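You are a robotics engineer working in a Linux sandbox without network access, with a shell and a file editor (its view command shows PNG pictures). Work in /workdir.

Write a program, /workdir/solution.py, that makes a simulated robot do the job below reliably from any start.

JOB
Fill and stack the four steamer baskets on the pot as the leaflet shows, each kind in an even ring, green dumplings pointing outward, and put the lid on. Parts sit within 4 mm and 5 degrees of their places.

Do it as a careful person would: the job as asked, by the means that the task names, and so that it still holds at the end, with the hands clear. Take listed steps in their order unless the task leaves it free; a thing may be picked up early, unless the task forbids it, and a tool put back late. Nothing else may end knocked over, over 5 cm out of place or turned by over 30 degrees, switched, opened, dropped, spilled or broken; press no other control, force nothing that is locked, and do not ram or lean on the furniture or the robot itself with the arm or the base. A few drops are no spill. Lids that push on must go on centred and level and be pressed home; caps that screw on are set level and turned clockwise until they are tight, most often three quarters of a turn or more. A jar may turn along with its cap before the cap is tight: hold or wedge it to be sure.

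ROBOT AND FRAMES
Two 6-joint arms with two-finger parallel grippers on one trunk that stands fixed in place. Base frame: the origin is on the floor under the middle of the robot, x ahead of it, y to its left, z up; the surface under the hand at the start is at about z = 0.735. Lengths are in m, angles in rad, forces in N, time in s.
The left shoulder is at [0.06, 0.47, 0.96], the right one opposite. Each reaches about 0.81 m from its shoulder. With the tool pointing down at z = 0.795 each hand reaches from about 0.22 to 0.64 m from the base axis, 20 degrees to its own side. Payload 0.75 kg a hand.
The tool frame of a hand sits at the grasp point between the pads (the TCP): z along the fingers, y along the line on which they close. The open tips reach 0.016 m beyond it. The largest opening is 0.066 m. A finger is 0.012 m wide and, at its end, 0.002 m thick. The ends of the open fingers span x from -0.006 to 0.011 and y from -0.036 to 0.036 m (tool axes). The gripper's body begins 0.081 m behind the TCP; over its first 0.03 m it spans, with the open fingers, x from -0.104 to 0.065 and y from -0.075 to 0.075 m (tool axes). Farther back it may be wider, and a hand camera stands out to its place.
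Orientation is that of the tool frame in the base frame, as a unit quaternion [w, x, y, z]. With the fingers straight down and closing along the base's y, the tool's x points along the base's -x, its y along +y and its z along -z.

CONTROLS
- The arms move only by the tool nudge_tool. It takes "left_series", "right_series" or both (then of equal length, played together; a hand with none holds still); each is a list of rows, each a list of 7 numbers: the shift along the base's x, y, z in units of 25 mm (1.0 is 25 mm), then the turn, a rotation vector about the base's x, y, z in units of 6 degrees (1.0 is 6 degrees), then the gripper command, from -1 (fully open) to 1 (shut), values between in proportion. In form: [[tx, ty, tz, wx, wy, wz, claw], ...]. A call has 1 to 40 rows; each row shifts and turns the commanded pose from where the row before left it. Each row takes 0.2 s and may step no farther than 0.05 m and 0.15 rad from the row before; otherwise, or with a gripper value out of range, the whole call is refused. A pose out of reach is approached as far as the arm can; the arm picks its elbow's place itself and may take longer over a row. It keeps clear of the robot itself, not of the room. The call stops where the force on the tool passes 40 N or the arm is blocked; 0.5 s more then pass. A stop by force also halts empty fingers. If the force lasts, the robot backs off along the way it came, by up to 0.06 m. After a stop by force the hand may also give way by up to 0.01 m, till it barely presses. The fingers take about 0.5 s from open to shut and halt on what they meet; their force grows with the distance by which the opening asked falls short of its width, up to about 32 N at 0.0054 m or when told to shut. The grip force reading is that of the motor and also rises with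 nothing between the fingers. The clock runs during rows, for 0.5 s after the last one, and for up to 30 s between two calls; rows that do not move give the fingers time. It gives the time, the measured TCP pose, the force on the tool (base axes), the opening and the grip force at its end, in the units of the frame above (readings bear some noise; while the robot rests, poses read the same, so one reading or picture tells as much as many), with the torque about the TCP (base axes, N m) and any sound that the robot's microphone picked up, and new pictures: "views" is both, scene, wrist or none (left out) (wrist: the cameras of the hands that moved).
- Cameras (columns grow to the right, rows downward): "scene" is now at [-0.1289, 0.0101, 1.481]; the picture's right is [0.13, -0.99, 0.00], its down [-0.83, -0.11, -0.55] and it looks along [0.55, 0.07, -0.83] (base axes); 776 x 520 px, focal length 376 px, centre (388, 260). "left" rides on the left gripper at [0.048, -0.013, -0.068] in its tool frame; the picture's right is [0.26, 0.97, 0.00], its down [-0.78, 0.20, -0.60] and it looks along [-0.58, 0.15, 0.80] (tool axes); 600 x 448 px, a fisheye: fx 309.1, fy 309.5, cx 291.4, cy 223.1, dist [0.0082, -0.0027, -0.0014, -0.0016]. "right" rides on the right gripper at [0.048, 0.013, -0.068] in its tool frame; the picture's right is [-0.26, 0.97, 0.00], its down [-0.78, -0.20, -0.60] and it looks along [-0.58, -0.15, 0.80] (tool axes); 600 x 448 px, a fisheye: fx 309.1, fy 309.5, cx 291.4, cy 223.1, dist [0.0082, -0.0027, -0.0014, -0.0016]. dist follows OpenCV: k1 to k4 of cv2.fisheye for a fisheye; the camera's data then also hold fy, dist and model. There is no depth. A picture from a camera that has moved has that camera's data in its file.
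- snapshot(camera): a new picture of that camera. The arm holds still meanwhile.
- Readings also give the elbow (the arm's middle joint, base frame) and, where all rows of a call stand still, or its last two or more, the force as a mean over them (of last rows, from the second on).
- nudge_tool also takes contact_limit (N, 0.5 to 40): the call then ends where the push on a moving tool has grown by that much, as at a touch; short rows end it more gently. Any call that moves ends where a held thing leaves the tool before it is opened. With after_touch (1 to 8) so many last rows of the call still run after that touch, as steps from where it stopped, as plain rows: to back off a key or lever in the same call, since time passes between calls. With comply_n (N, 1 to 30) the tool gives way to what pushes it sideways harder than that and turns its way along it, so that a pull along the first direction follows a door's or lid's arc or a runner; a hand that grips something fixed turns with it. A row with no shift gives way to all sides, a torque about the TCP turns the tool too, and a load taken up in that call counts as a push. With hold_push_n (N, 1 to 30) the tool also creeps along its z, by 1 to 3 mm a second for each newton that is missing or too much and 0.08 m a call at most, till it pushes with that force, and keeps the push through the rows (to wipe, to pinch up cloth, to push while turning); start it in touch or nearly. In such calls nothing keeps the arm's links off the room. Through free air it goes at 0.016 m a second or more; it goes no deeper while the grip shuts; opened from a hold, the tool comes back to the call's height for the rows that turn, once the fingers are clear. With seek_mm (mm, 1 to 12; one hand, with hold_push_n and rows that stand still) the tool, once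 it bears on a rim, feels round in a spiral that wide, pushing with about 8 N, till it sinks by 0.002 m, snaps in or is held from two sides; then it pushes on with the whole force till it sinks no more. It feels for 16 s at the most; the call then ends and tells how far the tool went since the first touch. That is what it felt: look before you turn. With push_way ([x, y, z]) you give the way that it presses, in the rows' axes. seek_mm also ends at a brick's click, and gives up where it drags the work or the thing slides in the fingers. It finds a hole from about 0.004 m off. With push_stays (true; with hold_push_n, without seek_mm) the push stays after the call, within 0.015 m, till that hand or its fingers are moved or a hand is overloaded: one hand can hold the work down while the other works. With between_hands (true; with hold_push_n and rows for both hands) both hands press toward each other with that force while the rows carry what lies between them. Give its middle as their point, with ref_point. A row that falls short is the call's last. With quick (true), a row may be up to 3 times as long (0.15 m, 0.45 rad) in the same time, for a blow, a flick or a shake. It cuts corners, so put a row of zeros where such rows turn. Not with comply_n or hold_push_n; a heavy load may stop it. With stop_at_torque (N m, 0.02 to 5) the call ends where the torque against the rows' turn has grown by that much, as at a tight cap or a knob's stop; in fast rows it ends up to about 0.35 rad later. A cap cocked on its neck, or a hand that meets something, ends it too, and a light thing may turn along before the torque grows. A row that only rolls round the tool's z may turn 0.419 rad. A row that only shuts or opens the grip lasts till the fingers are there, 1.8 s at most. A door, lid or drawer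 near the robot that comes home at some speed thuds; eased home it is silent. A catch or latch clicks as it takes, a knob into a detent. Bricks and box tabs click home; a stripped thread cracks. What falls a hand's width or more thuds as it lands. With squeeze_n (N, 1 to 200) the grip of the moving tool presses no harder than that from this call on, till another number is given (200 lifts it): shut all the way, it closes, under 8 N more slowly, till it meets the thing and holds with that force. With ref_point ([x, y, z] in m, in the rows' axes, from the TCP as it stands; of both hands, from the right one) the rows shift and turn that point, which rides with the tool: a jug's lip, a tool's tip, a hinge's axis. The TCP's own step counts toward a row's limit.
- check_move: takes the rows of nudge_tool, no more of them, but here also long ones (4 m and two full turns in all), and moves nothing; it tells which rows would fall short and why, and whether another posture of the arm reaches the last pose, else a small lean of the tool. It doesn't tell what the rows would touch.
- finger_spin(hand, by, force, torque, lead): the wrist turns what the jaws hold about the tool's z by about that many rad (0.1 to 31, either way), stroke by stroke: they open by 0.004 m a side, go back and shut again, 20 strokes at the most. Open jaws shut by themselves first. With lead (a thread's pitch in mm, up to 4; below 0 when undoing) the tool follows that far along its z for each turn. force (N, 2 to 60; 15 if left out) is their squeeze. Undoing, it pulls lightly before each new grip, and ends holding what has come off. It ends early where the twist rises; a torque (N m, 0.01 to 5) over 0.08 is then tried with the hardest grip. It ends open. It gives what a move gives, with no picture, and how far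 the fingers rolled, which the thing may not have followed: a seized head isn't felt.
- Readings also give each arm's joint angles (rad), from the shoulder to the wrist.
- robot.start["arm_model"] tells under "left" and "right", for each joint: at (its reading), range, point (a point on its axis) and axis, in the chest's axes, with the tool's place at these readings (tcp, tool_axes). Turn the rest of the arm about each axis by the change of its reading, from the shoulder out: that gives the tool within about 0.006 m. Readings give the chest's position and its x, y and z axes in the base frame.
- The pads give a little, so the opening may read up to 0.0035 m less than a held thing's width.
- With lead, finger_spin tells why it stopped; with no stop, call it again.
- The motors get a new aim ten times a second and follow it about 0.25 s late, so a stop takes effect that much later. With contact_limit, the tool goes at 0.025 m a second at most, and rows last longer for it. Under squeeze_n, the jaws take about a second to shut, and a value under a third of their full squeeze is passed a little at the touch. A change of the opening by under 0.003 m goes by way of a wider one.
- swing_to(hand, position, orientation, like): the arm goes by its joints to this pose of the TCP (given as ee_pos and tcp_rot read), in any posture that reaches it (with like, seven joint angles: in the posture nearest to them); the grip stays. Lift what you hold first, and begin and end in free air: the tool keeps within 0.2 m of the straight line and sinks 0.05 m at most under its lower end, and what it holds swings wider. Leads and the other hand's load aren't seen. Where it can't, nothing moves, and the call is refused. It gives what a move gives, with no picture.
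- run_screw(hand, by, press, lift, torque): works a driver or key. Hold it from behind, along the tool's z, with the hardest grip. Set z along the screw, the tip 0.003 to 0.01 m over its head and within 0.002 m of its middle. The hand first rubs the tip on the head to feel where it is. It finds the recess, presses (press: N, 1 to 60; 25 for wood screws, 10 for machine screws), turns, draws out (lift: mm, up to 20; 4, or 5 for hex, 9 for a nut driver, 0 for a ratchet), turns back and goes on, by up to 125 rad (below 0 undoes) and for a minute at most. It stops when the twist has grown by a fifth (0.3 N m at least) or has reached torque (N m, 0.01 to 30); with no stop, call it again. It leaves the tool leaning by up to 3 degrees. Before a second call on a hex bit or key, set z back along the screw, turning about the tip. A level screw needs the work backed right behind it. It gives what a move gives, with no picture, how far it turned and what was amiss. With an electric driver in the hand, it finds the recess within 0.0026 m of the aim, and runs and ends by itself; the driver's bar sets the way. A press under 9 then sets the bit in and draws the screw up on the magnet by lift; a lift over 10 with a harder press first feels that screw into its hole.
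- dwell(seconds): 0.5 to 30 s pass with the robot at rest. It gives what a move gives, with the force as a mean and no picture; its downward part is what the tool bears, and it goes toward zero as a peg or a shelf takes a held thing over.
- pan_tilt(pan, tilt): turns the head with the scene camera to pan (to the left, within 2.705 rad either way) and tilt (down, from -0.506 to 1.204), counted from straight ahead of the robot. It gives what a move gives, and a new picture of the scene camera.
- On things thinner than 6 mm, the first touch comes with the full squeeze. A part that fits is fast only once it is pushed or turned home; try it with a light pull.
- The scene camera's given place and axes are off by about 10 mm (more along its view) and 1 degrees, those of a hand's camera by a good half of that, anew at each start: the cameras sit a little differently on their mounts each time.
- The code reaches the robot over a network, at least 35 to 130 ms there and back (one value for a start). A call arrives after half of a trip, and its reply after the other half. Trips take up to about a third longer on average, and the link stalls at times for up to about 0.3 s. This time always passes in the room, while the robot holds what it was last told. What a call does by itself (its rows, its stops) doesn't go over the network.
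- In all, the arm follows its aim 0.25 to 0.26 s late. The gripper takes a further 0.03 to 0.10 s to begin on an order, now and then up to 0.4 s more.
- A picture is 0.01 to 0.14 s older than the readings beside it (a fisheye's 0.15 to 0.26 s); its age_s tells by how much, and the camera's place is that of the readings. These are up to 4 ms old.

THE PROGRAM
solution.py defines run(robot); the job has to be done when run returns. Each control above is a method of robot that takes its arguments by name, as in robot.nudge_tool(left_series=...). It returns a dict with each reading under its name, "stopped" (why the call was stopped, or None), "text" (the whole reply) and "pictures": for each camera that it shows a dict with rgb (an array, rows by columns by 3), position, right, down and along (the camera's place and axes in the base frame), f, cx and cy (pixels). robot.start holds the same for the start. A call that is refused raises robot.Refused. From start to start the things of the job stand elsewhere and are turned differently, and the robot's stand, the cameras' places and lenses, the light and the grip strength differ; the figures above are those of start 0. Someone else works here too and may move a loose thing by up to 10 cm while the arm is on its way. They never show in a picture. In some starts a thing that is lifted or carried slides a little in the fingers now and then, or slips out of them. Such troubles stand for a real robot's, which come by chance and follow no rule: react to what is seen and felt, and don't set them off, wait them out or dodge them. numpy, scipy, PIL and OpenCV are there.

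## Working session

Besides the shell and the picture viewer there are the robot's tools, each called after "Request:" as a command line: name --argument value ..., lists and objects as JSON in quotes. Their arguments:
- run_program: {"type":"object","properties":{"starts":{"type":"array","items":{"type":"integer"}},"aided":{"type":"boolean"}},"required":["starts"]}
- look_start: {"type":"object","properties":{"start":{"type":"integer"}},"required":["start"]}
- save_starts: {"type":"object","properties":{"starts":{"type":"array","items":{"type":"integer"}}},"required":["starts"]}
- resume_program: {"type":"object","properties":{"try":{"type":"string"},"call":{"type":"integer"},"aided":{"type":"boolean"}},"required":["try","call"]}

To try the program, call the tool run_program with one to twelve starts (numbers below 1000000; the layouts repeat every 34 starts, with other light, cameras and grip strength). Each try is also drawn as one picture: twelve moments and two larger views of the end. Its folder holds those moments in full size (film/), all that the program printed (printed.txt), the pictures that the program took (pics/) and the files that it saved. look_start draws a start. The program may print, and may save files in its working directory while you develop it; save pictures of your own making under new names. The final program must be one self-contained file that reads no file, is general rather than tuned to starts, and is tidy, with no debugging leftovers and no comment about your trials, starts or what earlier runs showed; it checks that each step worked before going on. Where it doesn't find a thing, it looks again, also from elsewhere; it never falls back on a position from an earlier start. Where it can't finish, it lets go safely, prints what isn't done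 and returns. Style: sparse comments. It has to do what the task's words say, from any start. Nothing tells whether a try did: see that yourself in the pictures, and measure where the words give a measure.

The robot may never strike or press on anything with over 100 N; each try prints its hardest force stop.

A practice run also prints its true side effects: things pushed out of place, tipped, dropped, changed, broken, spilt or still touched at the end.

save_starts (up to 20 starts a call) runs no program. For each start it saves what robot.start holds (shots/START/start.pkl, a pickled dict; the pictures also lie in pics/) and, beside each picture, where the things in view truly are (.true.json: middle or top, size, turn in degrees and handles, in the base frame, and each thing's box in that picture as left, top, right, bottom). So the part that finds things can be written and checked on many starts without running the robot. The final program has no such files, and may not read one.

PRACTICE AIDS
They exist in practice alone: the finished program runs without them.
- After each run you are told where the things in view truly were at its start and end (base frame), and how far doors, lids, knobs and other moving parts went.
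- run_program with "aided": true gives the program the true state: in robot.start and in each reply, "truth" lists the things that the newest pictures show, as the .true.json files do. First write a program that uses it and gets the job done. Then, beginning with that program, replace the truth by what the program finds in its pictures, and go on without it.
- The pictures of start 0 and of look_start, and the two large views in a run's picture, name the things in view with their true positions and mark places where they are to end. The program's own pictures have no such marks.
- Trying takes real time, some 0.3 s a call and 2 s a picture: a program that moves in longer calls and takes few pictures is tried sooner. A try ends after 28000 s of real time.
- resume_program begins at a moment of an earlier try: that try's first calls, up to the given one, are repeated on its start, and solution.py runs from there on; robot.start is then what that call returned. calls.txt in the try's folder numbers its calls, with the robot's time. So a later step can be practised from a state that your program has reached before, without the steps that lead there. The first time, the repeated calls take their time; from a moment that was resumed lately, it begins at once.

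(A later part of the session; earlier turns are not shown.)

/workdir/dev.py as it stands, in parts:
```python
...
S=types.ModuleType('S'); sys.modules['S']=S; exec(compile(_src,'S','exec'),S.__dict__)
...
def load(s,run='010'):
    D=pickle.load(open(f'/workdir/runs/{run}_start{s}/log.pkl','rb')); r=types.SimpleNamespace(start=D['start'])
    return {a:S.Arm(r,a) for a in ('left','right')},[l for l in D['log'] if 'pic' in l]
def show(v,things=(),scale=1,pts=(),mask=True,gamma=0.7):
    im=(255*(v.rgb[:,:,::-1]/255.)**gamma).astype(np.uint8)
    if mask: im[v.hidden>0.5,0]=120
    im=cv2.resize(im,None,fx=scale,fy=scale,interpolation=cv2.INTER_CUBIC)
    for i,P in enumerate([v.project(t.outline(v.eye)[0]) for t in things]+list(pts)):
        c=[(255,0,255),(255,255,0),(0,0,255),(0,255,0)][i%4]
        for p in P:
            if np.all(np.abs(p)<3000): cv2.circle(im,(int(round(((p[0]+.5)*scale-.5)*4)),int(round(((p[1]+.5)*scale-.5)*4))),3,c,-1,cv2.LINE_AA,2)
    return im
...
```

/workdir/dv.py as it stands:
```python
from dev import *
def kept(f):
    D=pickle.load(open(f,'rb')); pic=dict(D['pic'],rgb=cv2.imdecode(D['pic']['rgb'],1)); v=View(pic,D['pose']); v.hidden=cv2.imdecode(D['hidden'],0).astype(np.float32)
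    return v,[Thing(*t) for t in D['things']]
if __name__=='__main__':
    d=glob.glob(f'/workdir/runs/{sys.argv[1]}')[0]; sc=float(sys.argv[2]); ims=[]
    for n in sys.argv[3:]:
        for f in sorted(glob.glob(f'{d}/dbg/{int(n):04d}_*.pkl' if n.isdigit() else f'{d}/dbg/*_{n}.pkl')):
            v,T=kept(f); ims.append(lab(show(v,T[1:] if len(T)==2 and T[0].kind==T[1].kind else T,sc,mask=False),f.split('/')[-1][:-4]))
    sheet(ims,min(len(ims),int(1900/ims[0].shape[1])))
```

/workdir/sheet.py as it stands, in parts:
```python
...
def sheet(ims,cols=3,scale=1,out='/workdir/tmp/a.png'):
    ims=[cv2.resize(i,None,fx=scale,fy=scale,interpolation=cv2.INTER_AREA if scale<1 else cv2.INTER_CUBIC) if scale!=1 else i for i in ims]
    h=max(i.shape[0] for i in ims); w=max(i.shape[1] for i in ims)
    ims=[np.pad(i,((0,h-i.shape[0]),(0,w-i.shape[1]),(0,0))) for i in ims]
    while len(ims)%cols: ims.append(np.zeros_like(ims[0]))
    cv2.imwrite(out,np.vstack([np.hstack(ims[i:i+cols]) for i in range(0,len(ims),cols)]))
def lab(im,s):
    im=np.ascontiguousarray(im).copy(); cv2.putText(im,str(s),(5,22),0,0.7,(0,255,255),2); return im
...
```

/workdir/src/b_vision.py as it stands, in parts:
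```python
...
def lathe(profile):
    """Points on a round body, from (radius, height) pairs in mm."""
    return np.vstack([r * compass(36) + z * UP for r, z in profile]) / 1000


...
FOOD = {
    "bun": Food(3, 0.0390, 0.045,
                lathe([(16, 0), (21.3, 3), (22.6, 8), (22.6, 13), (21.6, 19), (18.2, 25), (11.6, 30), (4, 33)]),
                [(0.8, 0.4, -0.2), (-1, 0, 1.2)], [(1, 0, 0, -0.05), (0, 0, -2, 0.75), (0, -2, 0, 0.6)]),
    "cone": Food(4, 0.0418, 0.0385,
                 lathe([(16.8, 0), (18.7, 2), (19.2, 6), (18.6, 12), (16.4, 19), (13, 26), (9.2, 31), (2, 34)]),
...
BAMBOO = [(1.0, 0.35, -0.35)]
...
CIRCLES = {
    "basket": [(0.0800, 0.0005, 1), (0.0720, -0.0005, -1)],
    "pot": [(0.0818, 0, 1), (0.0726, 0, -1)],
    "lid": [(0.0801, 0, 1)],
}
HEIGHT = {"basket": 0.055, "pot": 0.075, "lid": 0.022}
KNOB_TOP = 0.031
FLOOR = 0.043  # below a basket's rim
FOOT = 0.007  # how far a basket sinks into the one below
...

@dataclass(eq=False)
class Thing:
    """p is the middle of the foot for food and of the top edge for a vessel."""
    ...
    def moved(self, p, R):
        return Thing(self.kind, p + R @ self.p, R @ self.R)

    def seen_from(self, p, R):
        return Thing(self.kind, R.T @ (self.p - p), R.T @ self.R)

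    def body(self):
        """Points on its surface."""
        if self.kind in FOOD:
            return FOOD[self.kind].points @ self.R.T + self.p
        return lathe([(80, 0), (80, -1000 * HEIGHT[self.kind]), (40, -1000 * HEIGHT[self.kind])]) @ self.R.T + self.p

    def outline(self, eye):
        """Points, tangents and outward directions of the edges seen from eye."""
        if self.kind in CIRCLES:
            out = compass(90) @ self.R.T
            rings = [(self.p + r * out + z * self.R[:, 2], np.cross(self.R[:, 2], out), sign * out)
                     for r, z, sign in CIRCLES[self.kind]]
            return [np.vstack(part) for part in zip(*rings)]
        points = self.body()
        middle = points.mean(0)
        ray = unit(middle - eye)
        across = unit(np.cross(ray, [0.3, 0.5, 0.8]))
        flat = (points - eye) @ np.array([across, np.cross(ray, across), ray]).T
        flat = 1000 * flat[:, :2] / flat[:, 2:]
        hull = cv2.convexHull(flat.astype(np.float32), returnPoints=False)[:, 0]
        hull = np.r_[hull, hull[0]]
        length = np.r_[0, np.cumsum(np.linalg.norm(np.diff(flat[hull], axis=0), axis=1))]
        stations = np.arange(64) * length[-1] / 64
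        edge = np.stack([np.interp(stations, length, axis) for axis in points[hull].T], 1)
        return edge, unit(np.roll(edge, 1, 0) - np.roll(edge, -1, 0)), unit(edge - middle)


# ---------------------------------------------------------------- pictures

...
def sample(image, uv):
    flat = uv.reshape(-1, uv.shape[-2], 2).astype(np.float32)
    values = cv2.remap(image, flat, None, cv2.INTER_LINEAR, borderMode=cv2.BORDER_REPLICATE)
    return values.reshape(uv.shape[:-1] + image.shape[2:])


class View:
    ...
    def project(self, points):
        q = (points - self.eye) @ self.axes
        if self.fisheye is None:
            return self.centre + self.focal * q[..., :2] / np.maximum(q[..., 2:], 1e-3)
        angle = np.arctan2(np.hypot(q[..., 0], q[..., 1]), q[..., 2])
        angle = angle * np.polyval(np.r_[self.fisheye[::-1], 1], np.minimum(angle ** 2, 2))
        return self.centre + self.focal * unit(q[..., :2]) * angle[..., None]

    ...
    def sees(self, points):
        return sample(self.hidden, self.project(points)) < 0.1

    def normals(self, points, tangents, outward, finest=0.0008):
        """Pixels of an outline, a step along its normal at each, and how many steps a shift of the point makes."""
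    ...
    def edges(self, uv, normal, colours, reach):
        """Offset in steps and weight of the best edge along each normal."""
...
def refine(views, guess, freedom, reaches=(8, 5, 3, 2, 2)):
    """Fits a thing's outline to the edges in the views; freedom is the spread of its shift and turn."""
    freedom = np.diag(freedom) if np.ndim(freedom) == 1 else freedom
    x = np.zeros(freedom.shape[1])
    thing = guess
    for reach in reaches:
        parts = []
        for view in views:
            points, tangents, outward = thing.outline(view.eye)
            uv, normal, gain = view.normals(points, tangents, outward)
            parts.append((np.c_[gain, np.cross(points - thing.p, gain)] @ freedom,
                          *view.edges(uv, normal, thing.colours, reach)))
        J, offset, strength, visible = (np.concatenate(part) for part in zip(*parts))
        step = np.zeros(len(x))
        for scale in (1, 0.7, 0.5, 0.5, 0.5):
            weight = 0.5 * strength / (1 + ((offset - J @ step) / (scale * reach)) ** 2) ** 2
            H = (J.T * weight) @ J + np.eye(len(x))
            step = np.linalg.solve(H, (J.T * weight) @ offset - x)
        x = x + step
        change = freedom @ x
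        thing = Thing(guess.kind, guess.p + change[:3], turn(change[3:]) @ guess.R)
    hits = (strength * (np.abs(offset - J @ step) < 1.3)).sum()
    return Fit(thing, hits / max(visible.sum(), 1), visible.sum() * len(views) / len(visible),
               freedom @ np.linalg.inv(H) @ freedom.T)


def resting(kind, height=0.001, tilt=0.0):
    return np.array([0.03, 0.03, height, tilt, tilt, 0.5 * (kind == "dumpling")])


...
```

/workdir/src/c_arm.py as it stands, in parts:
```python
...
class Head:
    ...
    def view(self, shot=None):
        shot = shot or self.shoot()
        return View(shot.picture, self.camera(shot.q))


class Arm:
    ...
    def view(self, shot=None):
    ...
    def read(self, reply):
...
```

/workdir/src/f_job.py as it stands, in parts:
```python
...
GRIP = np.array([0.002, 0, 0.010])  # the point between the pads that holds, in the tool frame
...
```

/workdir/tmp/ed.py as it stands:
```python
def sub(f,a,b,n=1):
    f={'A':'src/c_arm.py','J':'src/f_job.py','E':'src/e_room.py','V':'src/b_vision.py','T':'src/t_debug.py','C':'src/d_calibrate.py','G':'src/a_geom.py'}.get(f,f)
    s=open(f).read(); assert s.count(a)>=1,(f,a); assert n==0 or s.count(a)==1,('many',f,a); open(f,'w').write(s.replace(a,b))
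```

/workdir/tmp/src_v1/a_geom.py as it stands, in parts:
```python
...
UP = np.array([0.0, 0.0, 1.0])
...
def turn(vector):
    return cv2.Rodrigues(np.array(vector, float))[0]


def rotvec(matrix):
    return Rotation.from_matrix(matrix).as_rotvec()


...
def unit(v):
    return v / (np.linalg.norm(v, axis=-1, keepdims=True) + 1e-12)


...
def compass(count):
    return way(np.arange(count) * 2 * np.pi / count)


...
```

View /workdir/tmp/a.png

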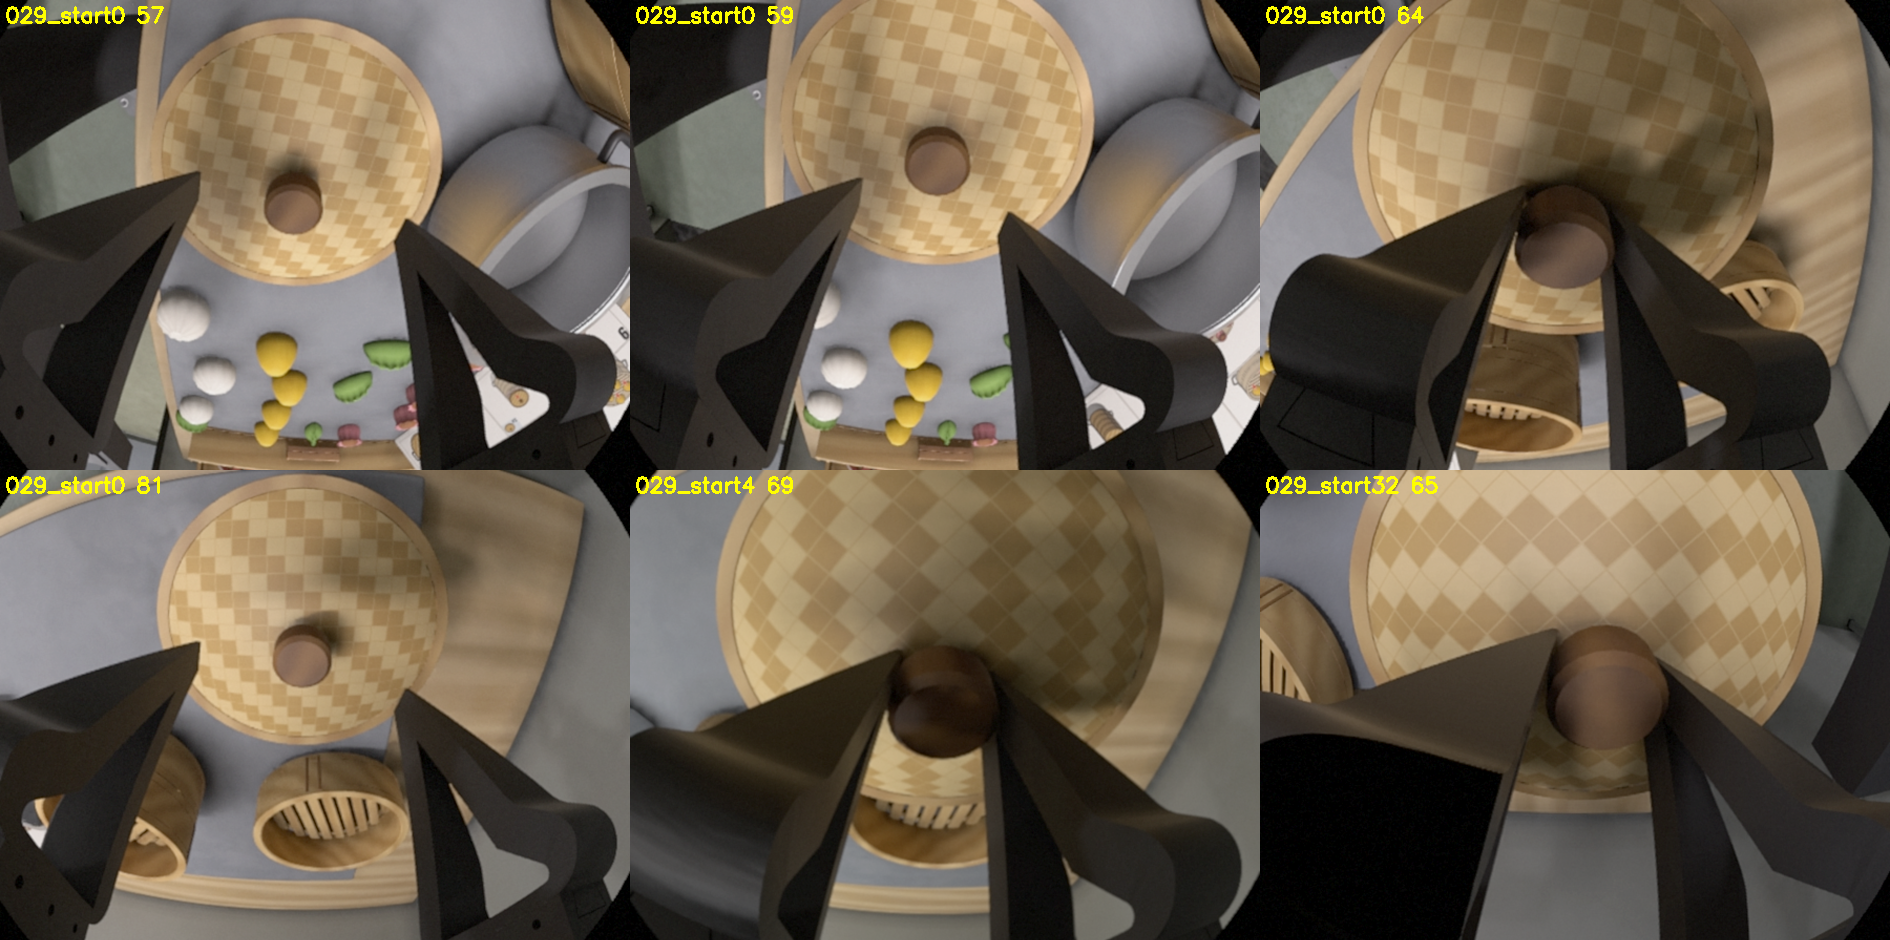

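```bash
cd /workdir; cat > tmp/l2.py <<'E'
import sys; sys.path.insert(0,'/workdir')
from dv import *
R=np.arange(66,84,0.5)
for r,n,tag in [('029_start0',57,'spot'),('029_start0',59,'pick_vessel'),('029_start4',64,'pick_vessel'),('029_start32',59,'pick_vessel')]:
    v,T=kept(f'runs/{r}/dbg/{n:04d}_{tag}.pkl'); t=T[-1]
    P=t.p+(R[:,None,None]/1000*compass(90))@t.R.T
    ok=v.sees(P).all(0); L=sample(np.log(v.rgb.astype(np.float32)+10),v.project(P))[:,ok]
    m=np.median(L,1)
    print(r,n,ok.sum())
    print(' r  ',' '.join('%5.1f'%x for x in R[::1][6:32]))
    print(' lum',' '.join('%5.2f'%x for x in (m.mean(1)-m[20].mean())[6:32]))
    print(' r-g',' '.join('%5.2f'%x for x in np.median(L[...,0]-L[...,1],1)[6:32]))
    print(' g-b',' '.join('%5.2f'%x for x in np.median(L[...,1]-L[...,2],1)[6:32]))
E
python3 tmp/l2.py
```

```text
029_start0 57 75
 r    69.0  69.5  70.0  70.5  71.0  71.5  72.0  72.5  73.0  73.5  74.0  74.5  75.0  75.5  76.0  76.5  77.0  77.5  78.0  78.5  79.0  79.5  80.0  80.5  81.0  81.5
 lum -0.03 -0.02 -0.02 -0.01 -0.02 -0.02 -0.04 -0.09 -0.13 -0.12 -0.07 -0.03 -0.01 -0.01  0.00 -0.00  0.00  0.00  0.01  0.01  0.01 -0.05 -0.17 -0.31 -0.34 -0.35
 r-g  0.21  0.21  0.21  0.21  0.20  0.20  0.21  0.22  0.25  0.25  0.24  0.24  0.24  0.24  0.24  0.24  0.24  0.24  0.24  0.23  0.22  0.20  0.19  0.14  0.09  0.06
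 g-b  0.42  0.42  0.41  0.40  0.39  0.38  0.39  0.40  0.41  0.40  0.38  0.36  0.36  0.36  0.36  0.36  0.36  0.36  0.35  0.33  0.30  0.26  0.21  0.13  0.05  0.01
029_start0 59 58
 r    69.0  69.5  70.0  70.5  71.0  71.5  72.0  72.5  73.0  73.5  74.0  74.5  75.0  75.5  76.0  76.5  77.0  77.5  78.0  78.5  79.0  79.5  80.0  80.5  81.0  81.5
 lum -0.02 -0.02 -0.02 -0.02 -0.02 -0.02 -0.03 -0.07 -0.12 -0.09 -0.06 -0.02 -0.01 -0.00  0.00  0.00  0.00  0.01  0.01  0.02  0.02 -0.02 -0.16 -0.24 -0.26 -0.27
 r-g  0.23  0.23  0.22  0.20  0.20  0.20  0.21  0.22  0.24  0.26  0.25  0.24  0.24  0.24  0.24  0.24  0.24  0.24  0.24  0.23  0.22  0.20  0.19  0.14  0.09  0.06
 g-b  0.45  0.44  0.41  0.40  0.39  0.39  0.39  0.39  0.42  0.43  0.40  0.37  0.36  0.37  0.37  0.37  0.37  0.37  0.36  0.34  0.31  0.27  0.20  0.12  0.05 -0.00
029_start4 64 56
 r    69.0  69.5  70.0  70.5  71.0  71.5  72.0  72.5  73.0  73.5  74.0  74.5  75.0  75.5  76.0  76.5  77.0  77.5  78.0  78.5  79.0  79.5  80.0  80.5  81.0  81.5
 lum  0.05  0.06  0.07  0.07  0.07  0.06  0.02 -0.03 -0.08 -0.08 -0.06 -0.03 -0.01 -0.00  0.00  0.00  0.00  0.00  0.00  0.01  0.01 -0.06 -0.13 -0.16 -0.20 -0.22
 r-g  0.19  0.19  0.18  0.18  0.18  0.18  0.18  0.20  0.22  0.23  0.22  0.22  0.22  0.22  0.22  0.22  0.22  0.22  0.21  0.21  0.20  0.18  0.15  0.11  0.06  0.02
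 g-b  0.44  0.43  0.42  0.42  0.41  0.40  0.41  0.42  0.45  0.43  0.41  0.39  0.38  0.38  0.38  0.39  0.39  0.38  0.38  0.36  0.33  0.28  0.21  0.13  0.06  0.01
029_start32 59 50
 r    69.0  69.5  70.0  70.5  71.0  71.5  72.0  72.5  73.0  73.5  74.0  74.5  75.0  75.5  76.0  76.5  77.0  77.5  78.0  78.5  79.0  79.5  80.0  80.5  81.0  81.5
 lum -0.02 -0.01  0.01  0.02  0.01  0.02  0.02 -0.03 -0.12 -0.11 -0.05 -0.02  0.00  0.00  0.00 -0.00 -0.00  0.00  0.02  0.03  0.02 -0.03 -0.08 -0.11 -0.14 -0.16
 r-g  0.22  0.23  0.23  0.22  0.21  0.20  0.20  0.21  0.24  0.25  0.24  0.23  0.24  0.24  0.24  0.24  0.24  0.24  0.24  0.23  0.22  0.20  0.16  0.11  0.06  0.02
 g-b  0.42  0.44  0.44  0.42  0.38  0.36  0.36  0.38  0.42  0.40  0.37  0.36  0.36  0.36  0.36  0.36  0.36  0.36  0.35  0.34  0.29  0.24  0.16  0.07 -0.01 -0.06
```

```bash
cd /workdir; cat > tmp/e1.py <<'E'
import sys; sys.path.insert(0,'/workdir/tmp')
from ed import sub
sub('V','''KNOB_TOP = 0.031
''','''LID_SEAM = [(0.0723, 0, 1), (0.0742, 0, -1)]  # a thin dark line
KNOB_TOP = 0.031
KNOB = lathe([(12.5, 14), (12.5, 31)])
''')
s=open('src/b_vision.py').read()
a=s.index('    def outline(self, eye):'); b=s.index('# ---------------------------------------------------------------- pictures')
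s=s[:a]+'''    def outline(self, eye, fine=False):
        """Points and tangents of the edges seen from eye, with the direction to their darker side."""
        if self.kind in FOOD:
            return silhouette(self.body(), eye)
        near_lid = self.kind == "lid" and np.linalg.norm(eye - self.p) < 0.3
        out = compass(90) @ self.R.T
        parts = [(self.p + r * out + z * self.R[:, 2], np.cross(self.R[:, 2], out), sign * out)
                 for r, z, sign in CIRCLES[self.kind] + LID_SEAM * (near_lid and fine)]
        if near_lid:
            edge, tangents, outward = silhouette(KNOB @ self.R.T + self.p, eye)
            parts.append((edge, tangents, -outward))
        return [np.vstack(part) for part in zip(*parts)]


'''+s[b:]
s=s.replace('''@dataclass(eq=False)
class Thing:''','''def silhouette(points, eye):
    middle = points.mean(0)
    ray = unit(middle - eye)
    across = unit(np.cross(ray, [0.3, 0.5, 0.8]))
    flat = (points - eye) @ np.array([across, np.cross(ray, across), ray]).T
    flat = 1000 * flat[:, :2] / flat[:, 2:]
    hull = cv2.convexHull(flat.astype(np.float32), returnPoints=False)[:, 0]
    hull = np.r_[hull, hull[0]]
    length = np.r_[0, np.cumsum(np.linalg.norm(np.diff(flat[hull], axis=0), axis=1))]
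    stations = np.arange(64) * length[-1] / 64
    edge = np.stack([np.interp(stations, length, axis) for axis in points[hull].T], 1)
    return edge, unit(np.roll(edge, 1, 0) - np.roll(edge, -1, 0)), unit(edge - middle)


@dataclass(eq=False)
class Thing:''')
s=s.replace("points, tangents, outward = thing.outline(view.eye)\n            uv, normal, gain","points, tangents, outward = thing.outline(view.eye, reach <= 3)\n            uv, normal, gain")
open('src/b_vision.py','w').write(s)
E
python3 tmp/e1.py; sed -i 's/t.outline(v.eye)\[0\]/t.outline(v.eye,True)[0]/' dev.py
cat > tmp/l3.py <<'E'
import sys; sys.path.insert(0,'/workdir')
from dv import *
ims=[]
for r,n,tag in [('029_start0',57,'spot'),('029_start0',59,'pick_vessel'),('029_start4',64,'pick_vessel'),('029_start32',59,'pick_vessel'),('029_start0',64,'genexpr'),('029_start32',65,'genexpr')]:
    v,T=kept(f'runs/{r}/dbg/{n:04d}_{tag}.pkl'); t=T[-1] if tag!='genexpr' else T[0]
    f=refine([v],t,resting('lid',0.003,0.03)); print(r,n,round(f.quality,2),round(f.seen,2),((f.thing.p-t.p)*1000).round(1),np.degrees(f.thing.tilt).round(1))
    im=show(v,[f.thing],4,mask=False); c=(v.project(t.p+0.022*UP)*4).astype(int); ims.append(lab(im[max(c[1]-300,0):max(c[1]-300,0)+600,c[0]-300:c[0]+300],r+' %d'%n))
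sheet(ims,3)
E
python3 tmp/l3.py
```

```text
029_start0 57 0.69 0.88 [-0.1 -0.6  1.4] 1.8
029_start0 59 0.78 0.76 [ 0.2 -1.   0.6] 1.6
029_start4 64 0.75 0.72 [ 0.7 -0.8  0.4] 1.4
029_start32 59 0.83 0.67 [0.5 0.9 0.5] 1.5
029_start0 64 0.72 0.57 [-0.3  0.3  0.4] 1.4
029_start32 65 0.83 0.49 [-0.3  3.   0.6] 2.0
```

View /workdir/tmp/a.png

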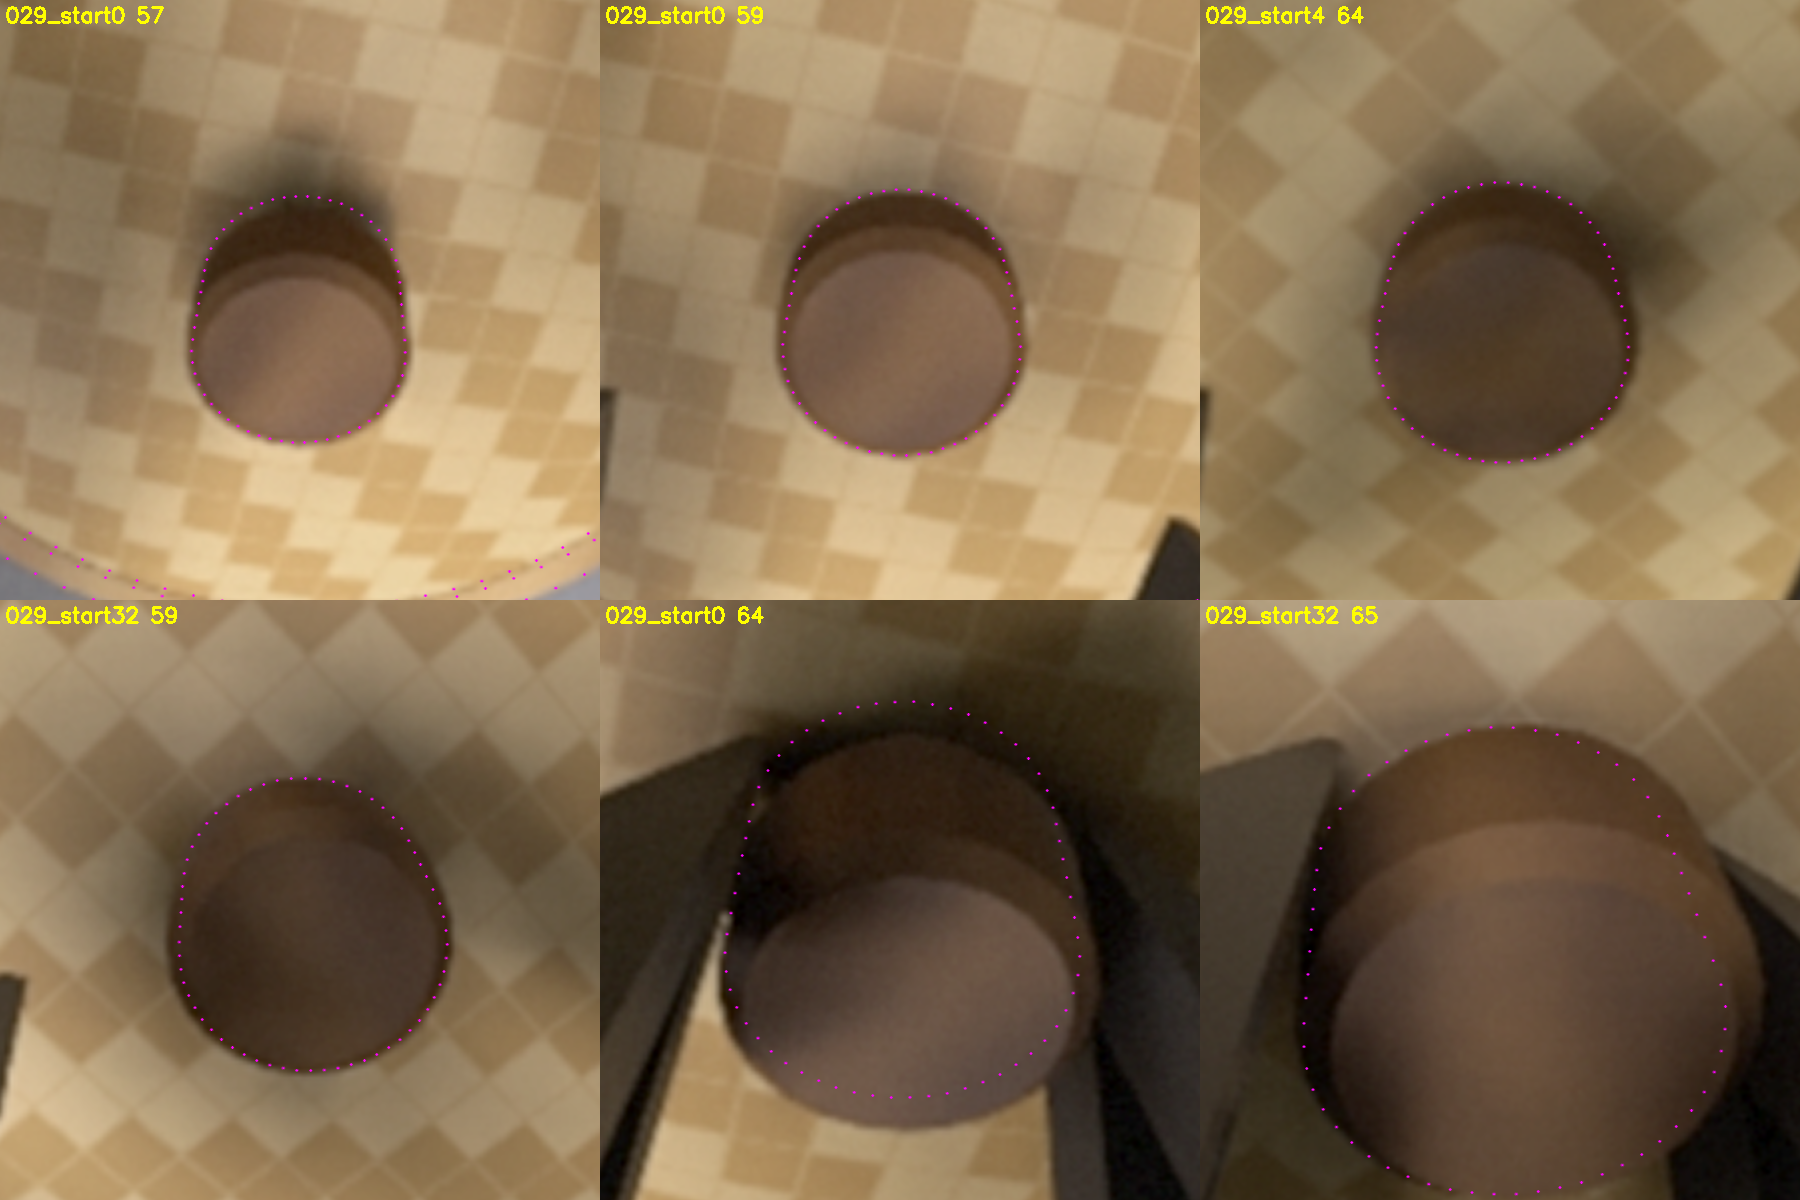

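```bash
cd /workdir; cat > tmp/l4.py <<'E'
import sys; sys.path.insert(0,'/workdir')
from dv import *
from scipy.optimize import minimize
V=[]
K0=S.KNOB
for f in sorted(glob.glob('runs/0[12]*/dbg/*_spot.pkl')+glob.glob('runs/0[12]*/dbg/*_pick_vessel.pkl')):
    D=pickle.load(open(f,'rb'))
    if D['things'][-1][0]!='lid': continue
    v,T=kept(f); t=T[-1]
    if v.fisheye is None or t.p[2]>0.78: continue
    V.append((v,Thing('lid',t.p)))
print(len(V))
class Ring(Thing):
    pass
S.KNOB=lathe([(0.01,0),(0.01,0.01)])
old=S.silhouette
S.silhouette=lambda p,e:[np.zeros((0,3))]*3
V=[(v,refine([v],t,resting('lid',0.002,0.0)) ) for v,t in V]
print([round(float(f.quality),2) for v,f in V])
S.silhouette=old
V=[(v,f.thing) for v,f in V if f.quality>0.7]
def offs(x):
    out=[]
    for v,t in V:
        e,ta,o=silhouette(lathe(x.reshape(-1,2))+t.p,v.eye)
        uv,n,g=v.normals(e,ta,-o); off,w,vis=v.edges(uv,n,BAMBOO,3); out.append((off/np.linalg.norm(g,axis=1)*1000,w))
    return np.concatenate([a for a,b in out]),np.concatenate([b for a,b in out])
def cost(x):
    o,w=offs(x); return (np.minimum(o**2,0.8**2)*w).sum()/w.sum()
x=np.array([12,15,13.3,27.5,12,31.])
r=minimize(cost,x,method='Nelder-Mead',options=dict(maxfev=300,initial_simplex=np.vstack([x,x+np.eye(6)]))); print(r.x.round(2),np.sqrt(r.fun),np.sqrt(cost(x)))
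# seam radii
for r0,sg in ((0.0723,1),(0.0742,-1),(0.0801,1)):
    o=[]
    for v,t in V:
        out=compass(90); uv,n,g=v.normals(t.p+r0*out,np.cross(UP,out),sg*out); off,w,vis=v.edges(uv,n,BAMBOO,2); o.append(np.average(off/np.abs((g*out).sum(1))*1000*sg,weights=w+1e-9))
    print(r0,np.round(o,2))
E
timeout 300 python3 tmp/l4.py
```

```text
16
[0.65, 0.72, 0.65, 0.74, 0.75, 0.78, 0.66, 0.71, 0.65, 0.76, 0.76, 0.79, 0.79, 0.81, 0.67, 0.7]
[12.22 19.36 12.85 26.28 13.21 24.97] 0.49017837030738853 0.6339976216310671
0.0723 [ 0.08  0.05  0.07  0.12  0.01  0.06  0.05  0.16  0.07  0.09 -0.02]
0.0742 [-0.03 -0.01 -0.17 -0.17  0.01 -0.03 -0.16 -0.11 -0.1  -0.12  0.03]
0.0801 [-0.05 -0.06 -0.02 -0.02 -0.03 -0.06 -0.02 -0.04 -0.04 -0.04 -0.02]
```

```bash
cd /workdir; cat >> tmp/l4.py <<'E'
for top in (28,31):
    c2=lambda y: cost(np.r_[y,top])
    y=np.array([12.2,19,13.3,26,11.5]); r=minimize(c2,y,method='Nelder-Mead',options=dict(maxfev=200,initial_simplex=np.vstack([y,y+np.eye(5)]))); print(top,r.x.round(2),np.sqrt(r.fun))
E
timeout 400 python3 tmp/l4.py | tail -2
```

```text
28 [12.39 20.56 13.24 25.03 11.44] 0.48183461333384564
31 [12.58 21.42 13.17 24.46  9.46] 0.47676603482650537
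```

```bash
cd /workdir; python3 - <<'E'
import sys; sys.path.insert(0,'/workdir/tmp')
from ed import sub
sub('V','KNOB = lathe([(12.5, 14), (12.5, 31)])','KNOB = lathe([(12.4, 20), (13.2, 25), (11.5, 28)])')
sub('V','(0.0723, 0, 1), (0.0742, 0, -1)','(0.0724, 0, 1), (0.0741, 0, -1)')
E
cat >> dv.py <<'E'
def job_of(d,n=1):
    import io
    class U(pickle.Unpickler):
        def persistent_load(s,n): return None if n=='view' else type('R',(),{}) if n=='_Robot' else getattr(S,n)
    return U(io.BytesIO(pickle.load(open(f'{d}/state{n}.pkl','rb'))[2])).load()
def tool_of(arm,v):
    R=v.axes@(turn(arm.errors[12:])@arm.eye_axes).T; return v.eye-R@arm.eye,R
E
cat > tmp/h1.py <<'E'
import sys; sys.path.insert(0,'/workdir')
from dv import *
ims=[]
for d in sorted(glob.glob('runs/02[89]_*')):
    try: arm=job_of(d).left
    except Exception as e: continue
    for f in sorted(glob.glob(d+'/dbg/*_genexpr.pkl'))[1:]:
        v,T=kept(f)
        if T[0].kind not in CIRCLES or v.fisheye is None: continue
        p,R=tool_of(arm,v); h=T[0].seen_from(p,R)
        y0=h.p[1]
        if h.kind=='basket': h.p[1]=np.sign(h.p[1])*np.sqrt(0.076**2-(h.p[0]-GRIP[0])**2)
        else: h.p[1]=0
        g=h.moved(p,R)
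        F=np.eye(6); F[:3,3:]=np.cross(np.eye(3),h.p-GRIP).T
        F=np.kron(np.eye(2),R)@F@np.diag([0.002,0.0005,0.002,0.02,0.03,0.02*(h.kind=='basket')])
        a=refine([v],g,F,(8,5,3,2,2)); b=refine([v],g,F*4,(30,20,12,8,4,2,2))
        s=lambda f:'q%.2f s%.2f d%s r%s'%(f.quality,f.seen,((f.thing.p-g.p)@R*1000).round(1),np.degrees(rotvec(f.thing.R@g.R.T)@R).round(1))
        print(d[5:],f[-16:-12],h.kind,'%.1f'%(y0*1000),s(a),'|',s(b))
E
python3 tmp/h1.py | awk 'NR%1==0' | cut -c1-190 | head -70
```

```text
029_start0 0045 basket 75.3 q0.94 s0.29 d[-3.2  0.1 -0.4] r[-0.   0.3  0.9] | q0.52 s0.24 d[-23.    3.7  -9.1] r[7.9 2.2 5.8]
029_start0 0064 lid 0.3 q0.71 s0.57 d[ 2.   0.2 -0. ] r[-0.1 -1.6  0. ] | q0.73 s0.56 d[ 2.1  0.4 -0. ] r[ 0.1 -1.7 -0. ]
029_start0 0074 lid -5.4 q0.45 s0.64 d[2.5 0.6 0.4] r[-1.2  4.8 -0. ] | q0.63 s0.58 d[ 6.8  2.9 -5.2] r[-1.5  6.4 -0. ]
029_start0 0094 lid 0.5 q0.70 s0.57 d[ 1.2  0.2 -0. ] r[-0.3 -1.6  0. ] | q0.50 s0.62 d[-6.8  0.9  0.2] r[-0.  3. -0.]
029_start0 0124 lid 1.0 q0.58 s0.57 d[ 0.7 -0.4  1.6] r[ 0.7 -2.1  0. ] | q0.47 s0.62 d[-10.5   0.6   2.8] r[ 0.8  3.5 -0. ]
029_start0 0148 lid 0.2 q0.69 s0.57 d[1.5 0.1 0.3] r[-0.1 -1.4  0. ] | q0.63 s0.59 d[ 0.8 -2.   3.8] r[-0.1 -3.8  0. ]
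029_start20 0045 basket -76.2 q1.00 s0.06 d[-1.7 -0.1  0.2] r[-0.1  0.3 -0.4] | q0.16 s0.05 d[-25.9  -1.   -7.2] r[-1.  12.7 -5.3]
029_start20 0063 lid 0.3 q0.79 s0.50 d[-0.2  0.4 -0.3] r[-0.2  0.1 -0. ] | q0.79 s0.50 d[-0.1  0.6 -0.4] r[0.  0.1 0. ]
029_start20 0100 basket 77.3 q1.00 s0.16 d[-3.9  0.1  0.4] r[0.3 0.9 1. ] | q1.00 s0.17 d[-4.4  0.2  0.6] r[ 0.2 -0.2  1.2]
029_start20 0230 basket -75.5 q0.55 s0.06 d[-1.1 -0.2  0.2] r[-0.2  0.2 -0.3] | q0.43 s0.07 d[-12.1  -2.2   4.8] r[-3.   2.1 -3.1]
029_start20 0241 basket -77.2 q0.62 s0.07 d[ 0.4 -0.  -0.1] r[ 0.  -0.   0.1] | q0.52 s0.08 d[-11.2  -1.1  -0. ] r[-1.3  2.5 -2.9]
029_start24 0050 basket 76.2 q0.59 s0.16 d[-3.4  0.  -0.1] r[-0.1  0.9  0.8] | q0.60 s0.21 d[-18.5   4.5   0.7] r[7.9 4.8 4.5]
029_start32 0045 basket -75.7 q1.00 s0.06 d[-2.3 -0.2  0.6] r[-0.2  0.2 -0.6] | q0.37 s0.20 d[31.9 -7.7 29.4] r[-11.4   0.    8.7]
029_start32 0065 lid -0.0 q0.76 s0.47 d[-0.5  0.5 -0.4] r[-0.3  0.2  0. ] | q0.54 s0.47 d[-0.9  0.8 -2.4] r[-0.9 -2.8 -0. ]
029_start32 0092 lid -0.9 q0.65 s0.49 d[-1.7 -0.7  2.8] r[ 1.1 -2.   0. ] | q0.41 s0.47 d[ 0.6  3.6 -8.4] r[-6.2  9.3  0. ]
029_start32 0115 lid -0.7 q0.64 s0.49 d[-1.  -0.9  2.8] r[ 1.1 -2.2  0. ] | q0.34 s0.43 d[  4.3   1.5 -10.3] r[-8.   5.1 -0. ]
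029_start32 0138 lid 0.1 q0.67 s0.49 d[-0.1 -0.7  2.9] r[ 1.1 -2.4 -0. ] | q0.36 s0.46 d[ 1.5  3.  -8.3] r[-6.9  8.5 -0. ]
029_start32 0163 lid -0.8 q0.60 s0.49 d[-0.6 -0.7  2.3] r[ 1.1 -1.8 -0. ] | q0.43 s0.47 d[ 1.3  3.5 -8.3] r[-6. 10.  0.]
029_start4 0046 basket 75.6 q0.90 s0.21 d[-4.4  0.2  0.7] r[0.5 0.9 1.1] | q0.54 s0.14 d[-13.5   2.5  -5.8] r[5.1 9.5 2.2]
029_start4 0069 lid 0.6 q0.68 s0.54 d[ 0.4 -0.   0.4] r[ 0.3 -1.6  0. ] | q0.36 s0.50 d[  6.3   2.  -13.7] r[-8.8 -0.5 -0. ]
029_start4 0090 lid 0.4 q0.69 s0.53 d[0.9 0.  0.1] r[ 0.3 -1.1 -0. ] | q0.45 s0.61 d[-12.    1.2   4.1] r[3.1 7.3 0. ]
029_start4 0114 lid -0.6 q0.68 s0.54 d[ 0.8  0.  -0.3] r[ 0.1 -1.   0. ] | q0.45 s0.61 d[-10.8   1.    4.1] r[ 3.4  7.  -0. ]
029_start4 0137 lid -0.6 q0.65 s0.53 d[1. 0. 0.] r[ 0.2 -0.9  0. ] | q0.46 s0.60 d[-10.6   0.9   3.3] r[ 2.9  7.5 -0. ]
029_start4 0161 lid 0.3 q0.55 s0.55 d[ 1.2 -0.4  2. ] r[ 1.4  0.8 -0. ] | q0.60 s0.55 d[-0.  -1.4  2.5] r[ 0.8 -2.5  0. ]
029_start9 0045 basket -76.2 q0.85 s0.07 d[-2.1 -0.2  0.2] r[-0.2  0.3 -0.6] | q0.88 s0.09 d[-5.2  1.4 -2.9] r[ 1.3 -1.2 -1.6]
029_start9 0056 basket -74.4 q0.80 s0.08 d[2.2 0.2 0.1] r[ 0.2 -0.6  0.5] | q0.59 s0.08 d[-2.2  1.6 -9.5] r[ 1.8 -0.2 -0.9]
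029_start9 0066 basket -74.5 q0.87 s0.09 d[ 1.4  0.3 -0.3] r[ 0.3 -0.5  0.3] | q0.15 s0.06 d[-3.7 -1.  -0.8] r[-1.   1.1 -0.7]
029_start9 0077 basket -74.6 q0.67 s0.08 d[ 1.7  0.2 -0.2] r[ 0.2 -0.3  0.4] | q0.30 s0.06 d[-5.4 -0.1 -2.5] r[-0.1  1.7 -1.3]
029_start9 0086 basket -74.5 q0.90 s0.09 d[ 1.6  0.3 -0.3] r[ 0.4 -0.4  0.3] | q0.00 s0.07 d[-16.9   0.4 -10. ] r[ 1.3  7.2 -3.9]
```

```bash
cd /workdir; ls shots | tr '\n' ' '; ls shots/24 shots/24/pics 2>/dev/null; cat > tmp/w1.py <<'E'
import sys; sys.path.insert(0,'/workdir')
from dv import *
ims=[]
for s in (24,0,32,9,20,4):
    im=cv2.imread(sorted(glob.glob(f'runs/029_start{s}/pics/*scene.png'))[1]); ims.append(lab(cv2.resize(im,None,fx=0.8,fy=0.8),str(s)))
sheet(ims,3)
E
python3 tmp/w1.py
```

```text
0 1 10 11 12 13 14 15 16 17 18 19 2 20 21 22 23 24 25 26 27 28 29 3 30 31 32 33 4 5 6 7 8 9 shots/24:
pics
start.pkl

shots/24/pics:
000_left.json
000_left.png
000_left.true.json
000_right.json
000_right.png
000_right.true.json
000_scene.json
000_scene.png
000_scene.true.json
```

View /workdir/tmp/a.png

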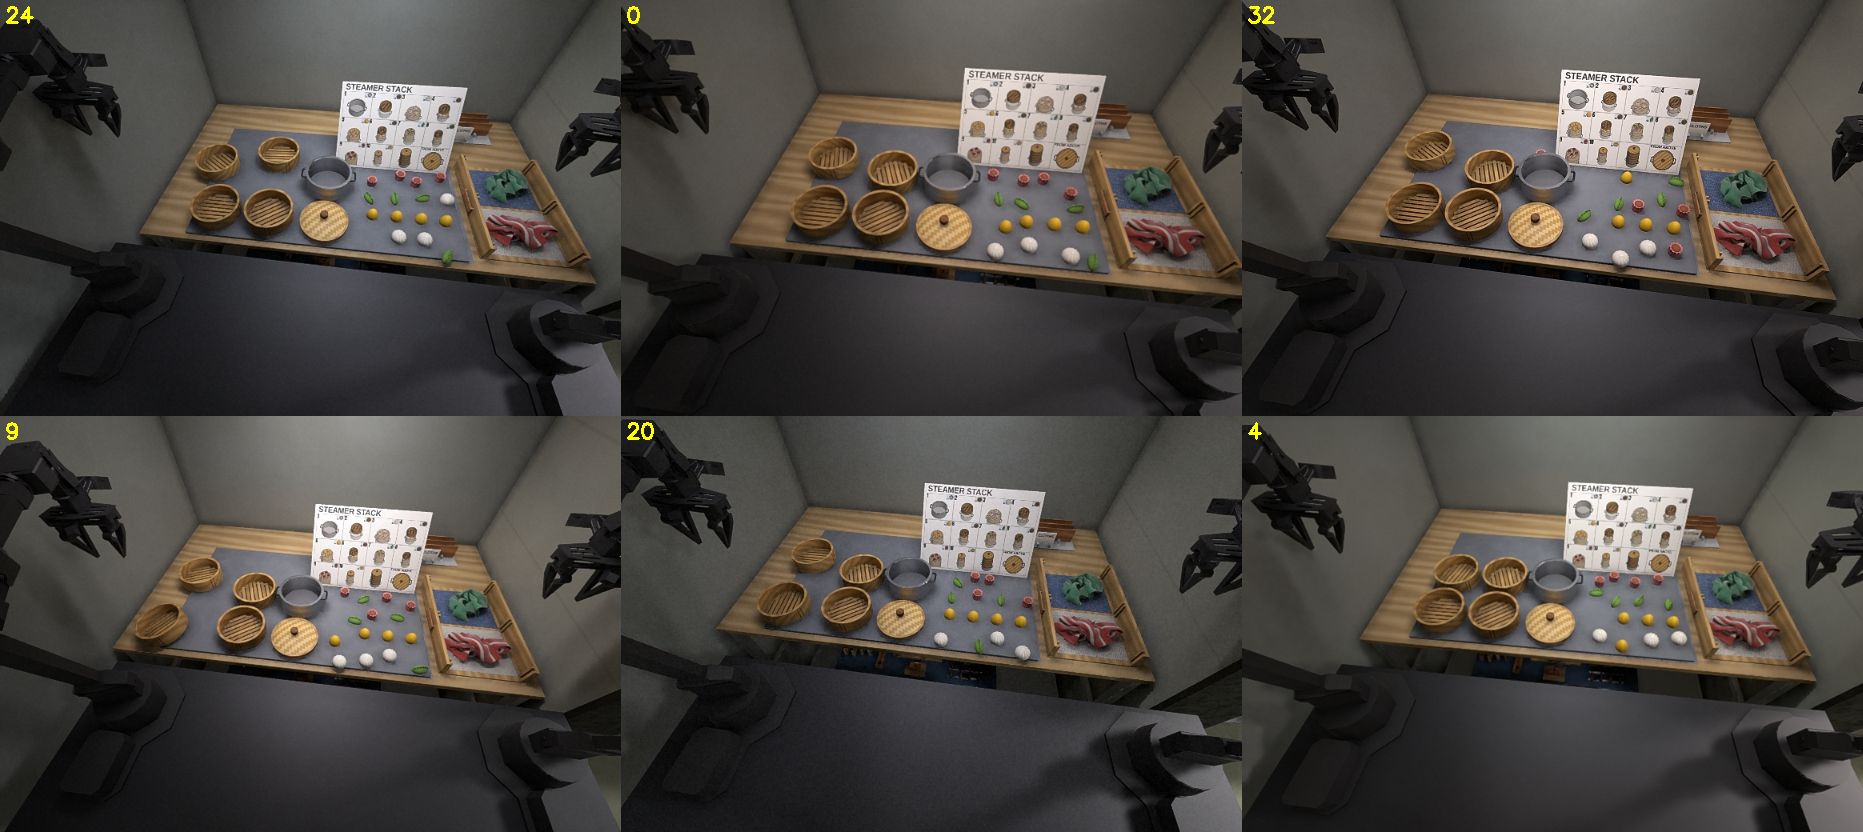

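```bash
cd /workdir; cat > tmp/w2.py <<'E'
import sys; sys.path.insert(0,'/workdir')
from dv import *
px={24:[(140,234),(216,104),(597,283),(513,123)],0:[(730-621,243),(818-621,93)],32:[(1326-1242,238),(1412-1242,94),(1837-1242,301),(1757-1242,119)],9:[(113,648-416),(199,525-416),(546,697-416),(470,543-416)],20:[(719-621,625-416),(808-621,507-416),(1155-621,681-416),(1085-621,531-416)],4:[(1360-1242,637-416),(1428-1242,508-416),(1816-1242,678-416),(1733-1242,528-416)]}
for s,P in px.items():
    d=f'runs/029_start{s}'; j=job_of(d); v,_=kept(d+'/dbg/0004_food.pkl')
    out=[]
    for u in P:
        r=v.axes@np.r_[(np.array(u)/0.8-v.centre)/v.focal,1]; out.append((v.eye+r*(0.735-v.eye[2])/r[2])[:2].round(3).tolist())
    f=j.room.field
    print(s,out,'pot',j.pot.p[:2].round(3),'field %.3f %.3f %.3f %.3f'%(f.front,f.back,f.right,f.left),'maxB %.3f'%max(b.p[1] for b in j.baskets))
E
python3 tmp/w2.py; grep -n "!!" -B6 runs/029_start24/trace.txt | cut -c1-160 | head -24
```

```text
24 [[0.268, 0.636], [1.042, 0.651], [0.281, -0.773], [1.058, -0.782]] pot [0.551 0.038] field 0.295 0.665 -0.428 0.022 maxB 0.469
0 [[0.256, 0.637], [1.032, 0.652]] pot [0.54  0.028] field 0.280 0.650 -0.428 0.012 maxB 0.424
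32 [[0.274, 0.729], [1.043, 0.793], [0.254, -0.674], [1.029, -0.699]] pot [0.546 0.116] field 0.283 0.655 -0.338 0.105 maxB 0.537
9 [[0.265, 0.738], [1.028, 0.733], [0.26, -0.675], [1.049, -0.648]] pot [0.538 0.121] field 0.280 0.650 -0.333 0.112 maxB 0.590
20 [[0.323, 0.792], [1.072, 0.797], [0.322, -0.619], [1.079, -0.558]] pot [0.589 0.18 ] field 0.335 0.705 -0.278 0.180 maxB 0.585
4 [[0.318, 0.692], [1.077, 0.754], [0.326, -0.725], [1.069, -0.686]] pot [0.595 0.079] field 0.328 0.708 -0.380 0.067 maxB 0.442
55-   120 c54 move_vessel basket(384.6 218.3 802.4 y-52.6 t0.1) basket(666.4 242.8 801.6 y94.7 t0.2)
56-   120 c55   fit v55 basket q0.93 s1.00 d[0.2 -0.1 -0.4] t0.1
57-   120 c55   put_vessel basket(666.4 242.8 801.6 y94.7 t0.1) ..
58-   120 c55     EXC Mishap('there is no way to put the basket down')
59-   120 c55   EXC Mishap('there is no way to put the basket down')
60-   120 c55 recover 
61:   123 c57   !! stopped in row 6 (left hand): the held thing left the tool; the commanded pose is now the measured one | 
```

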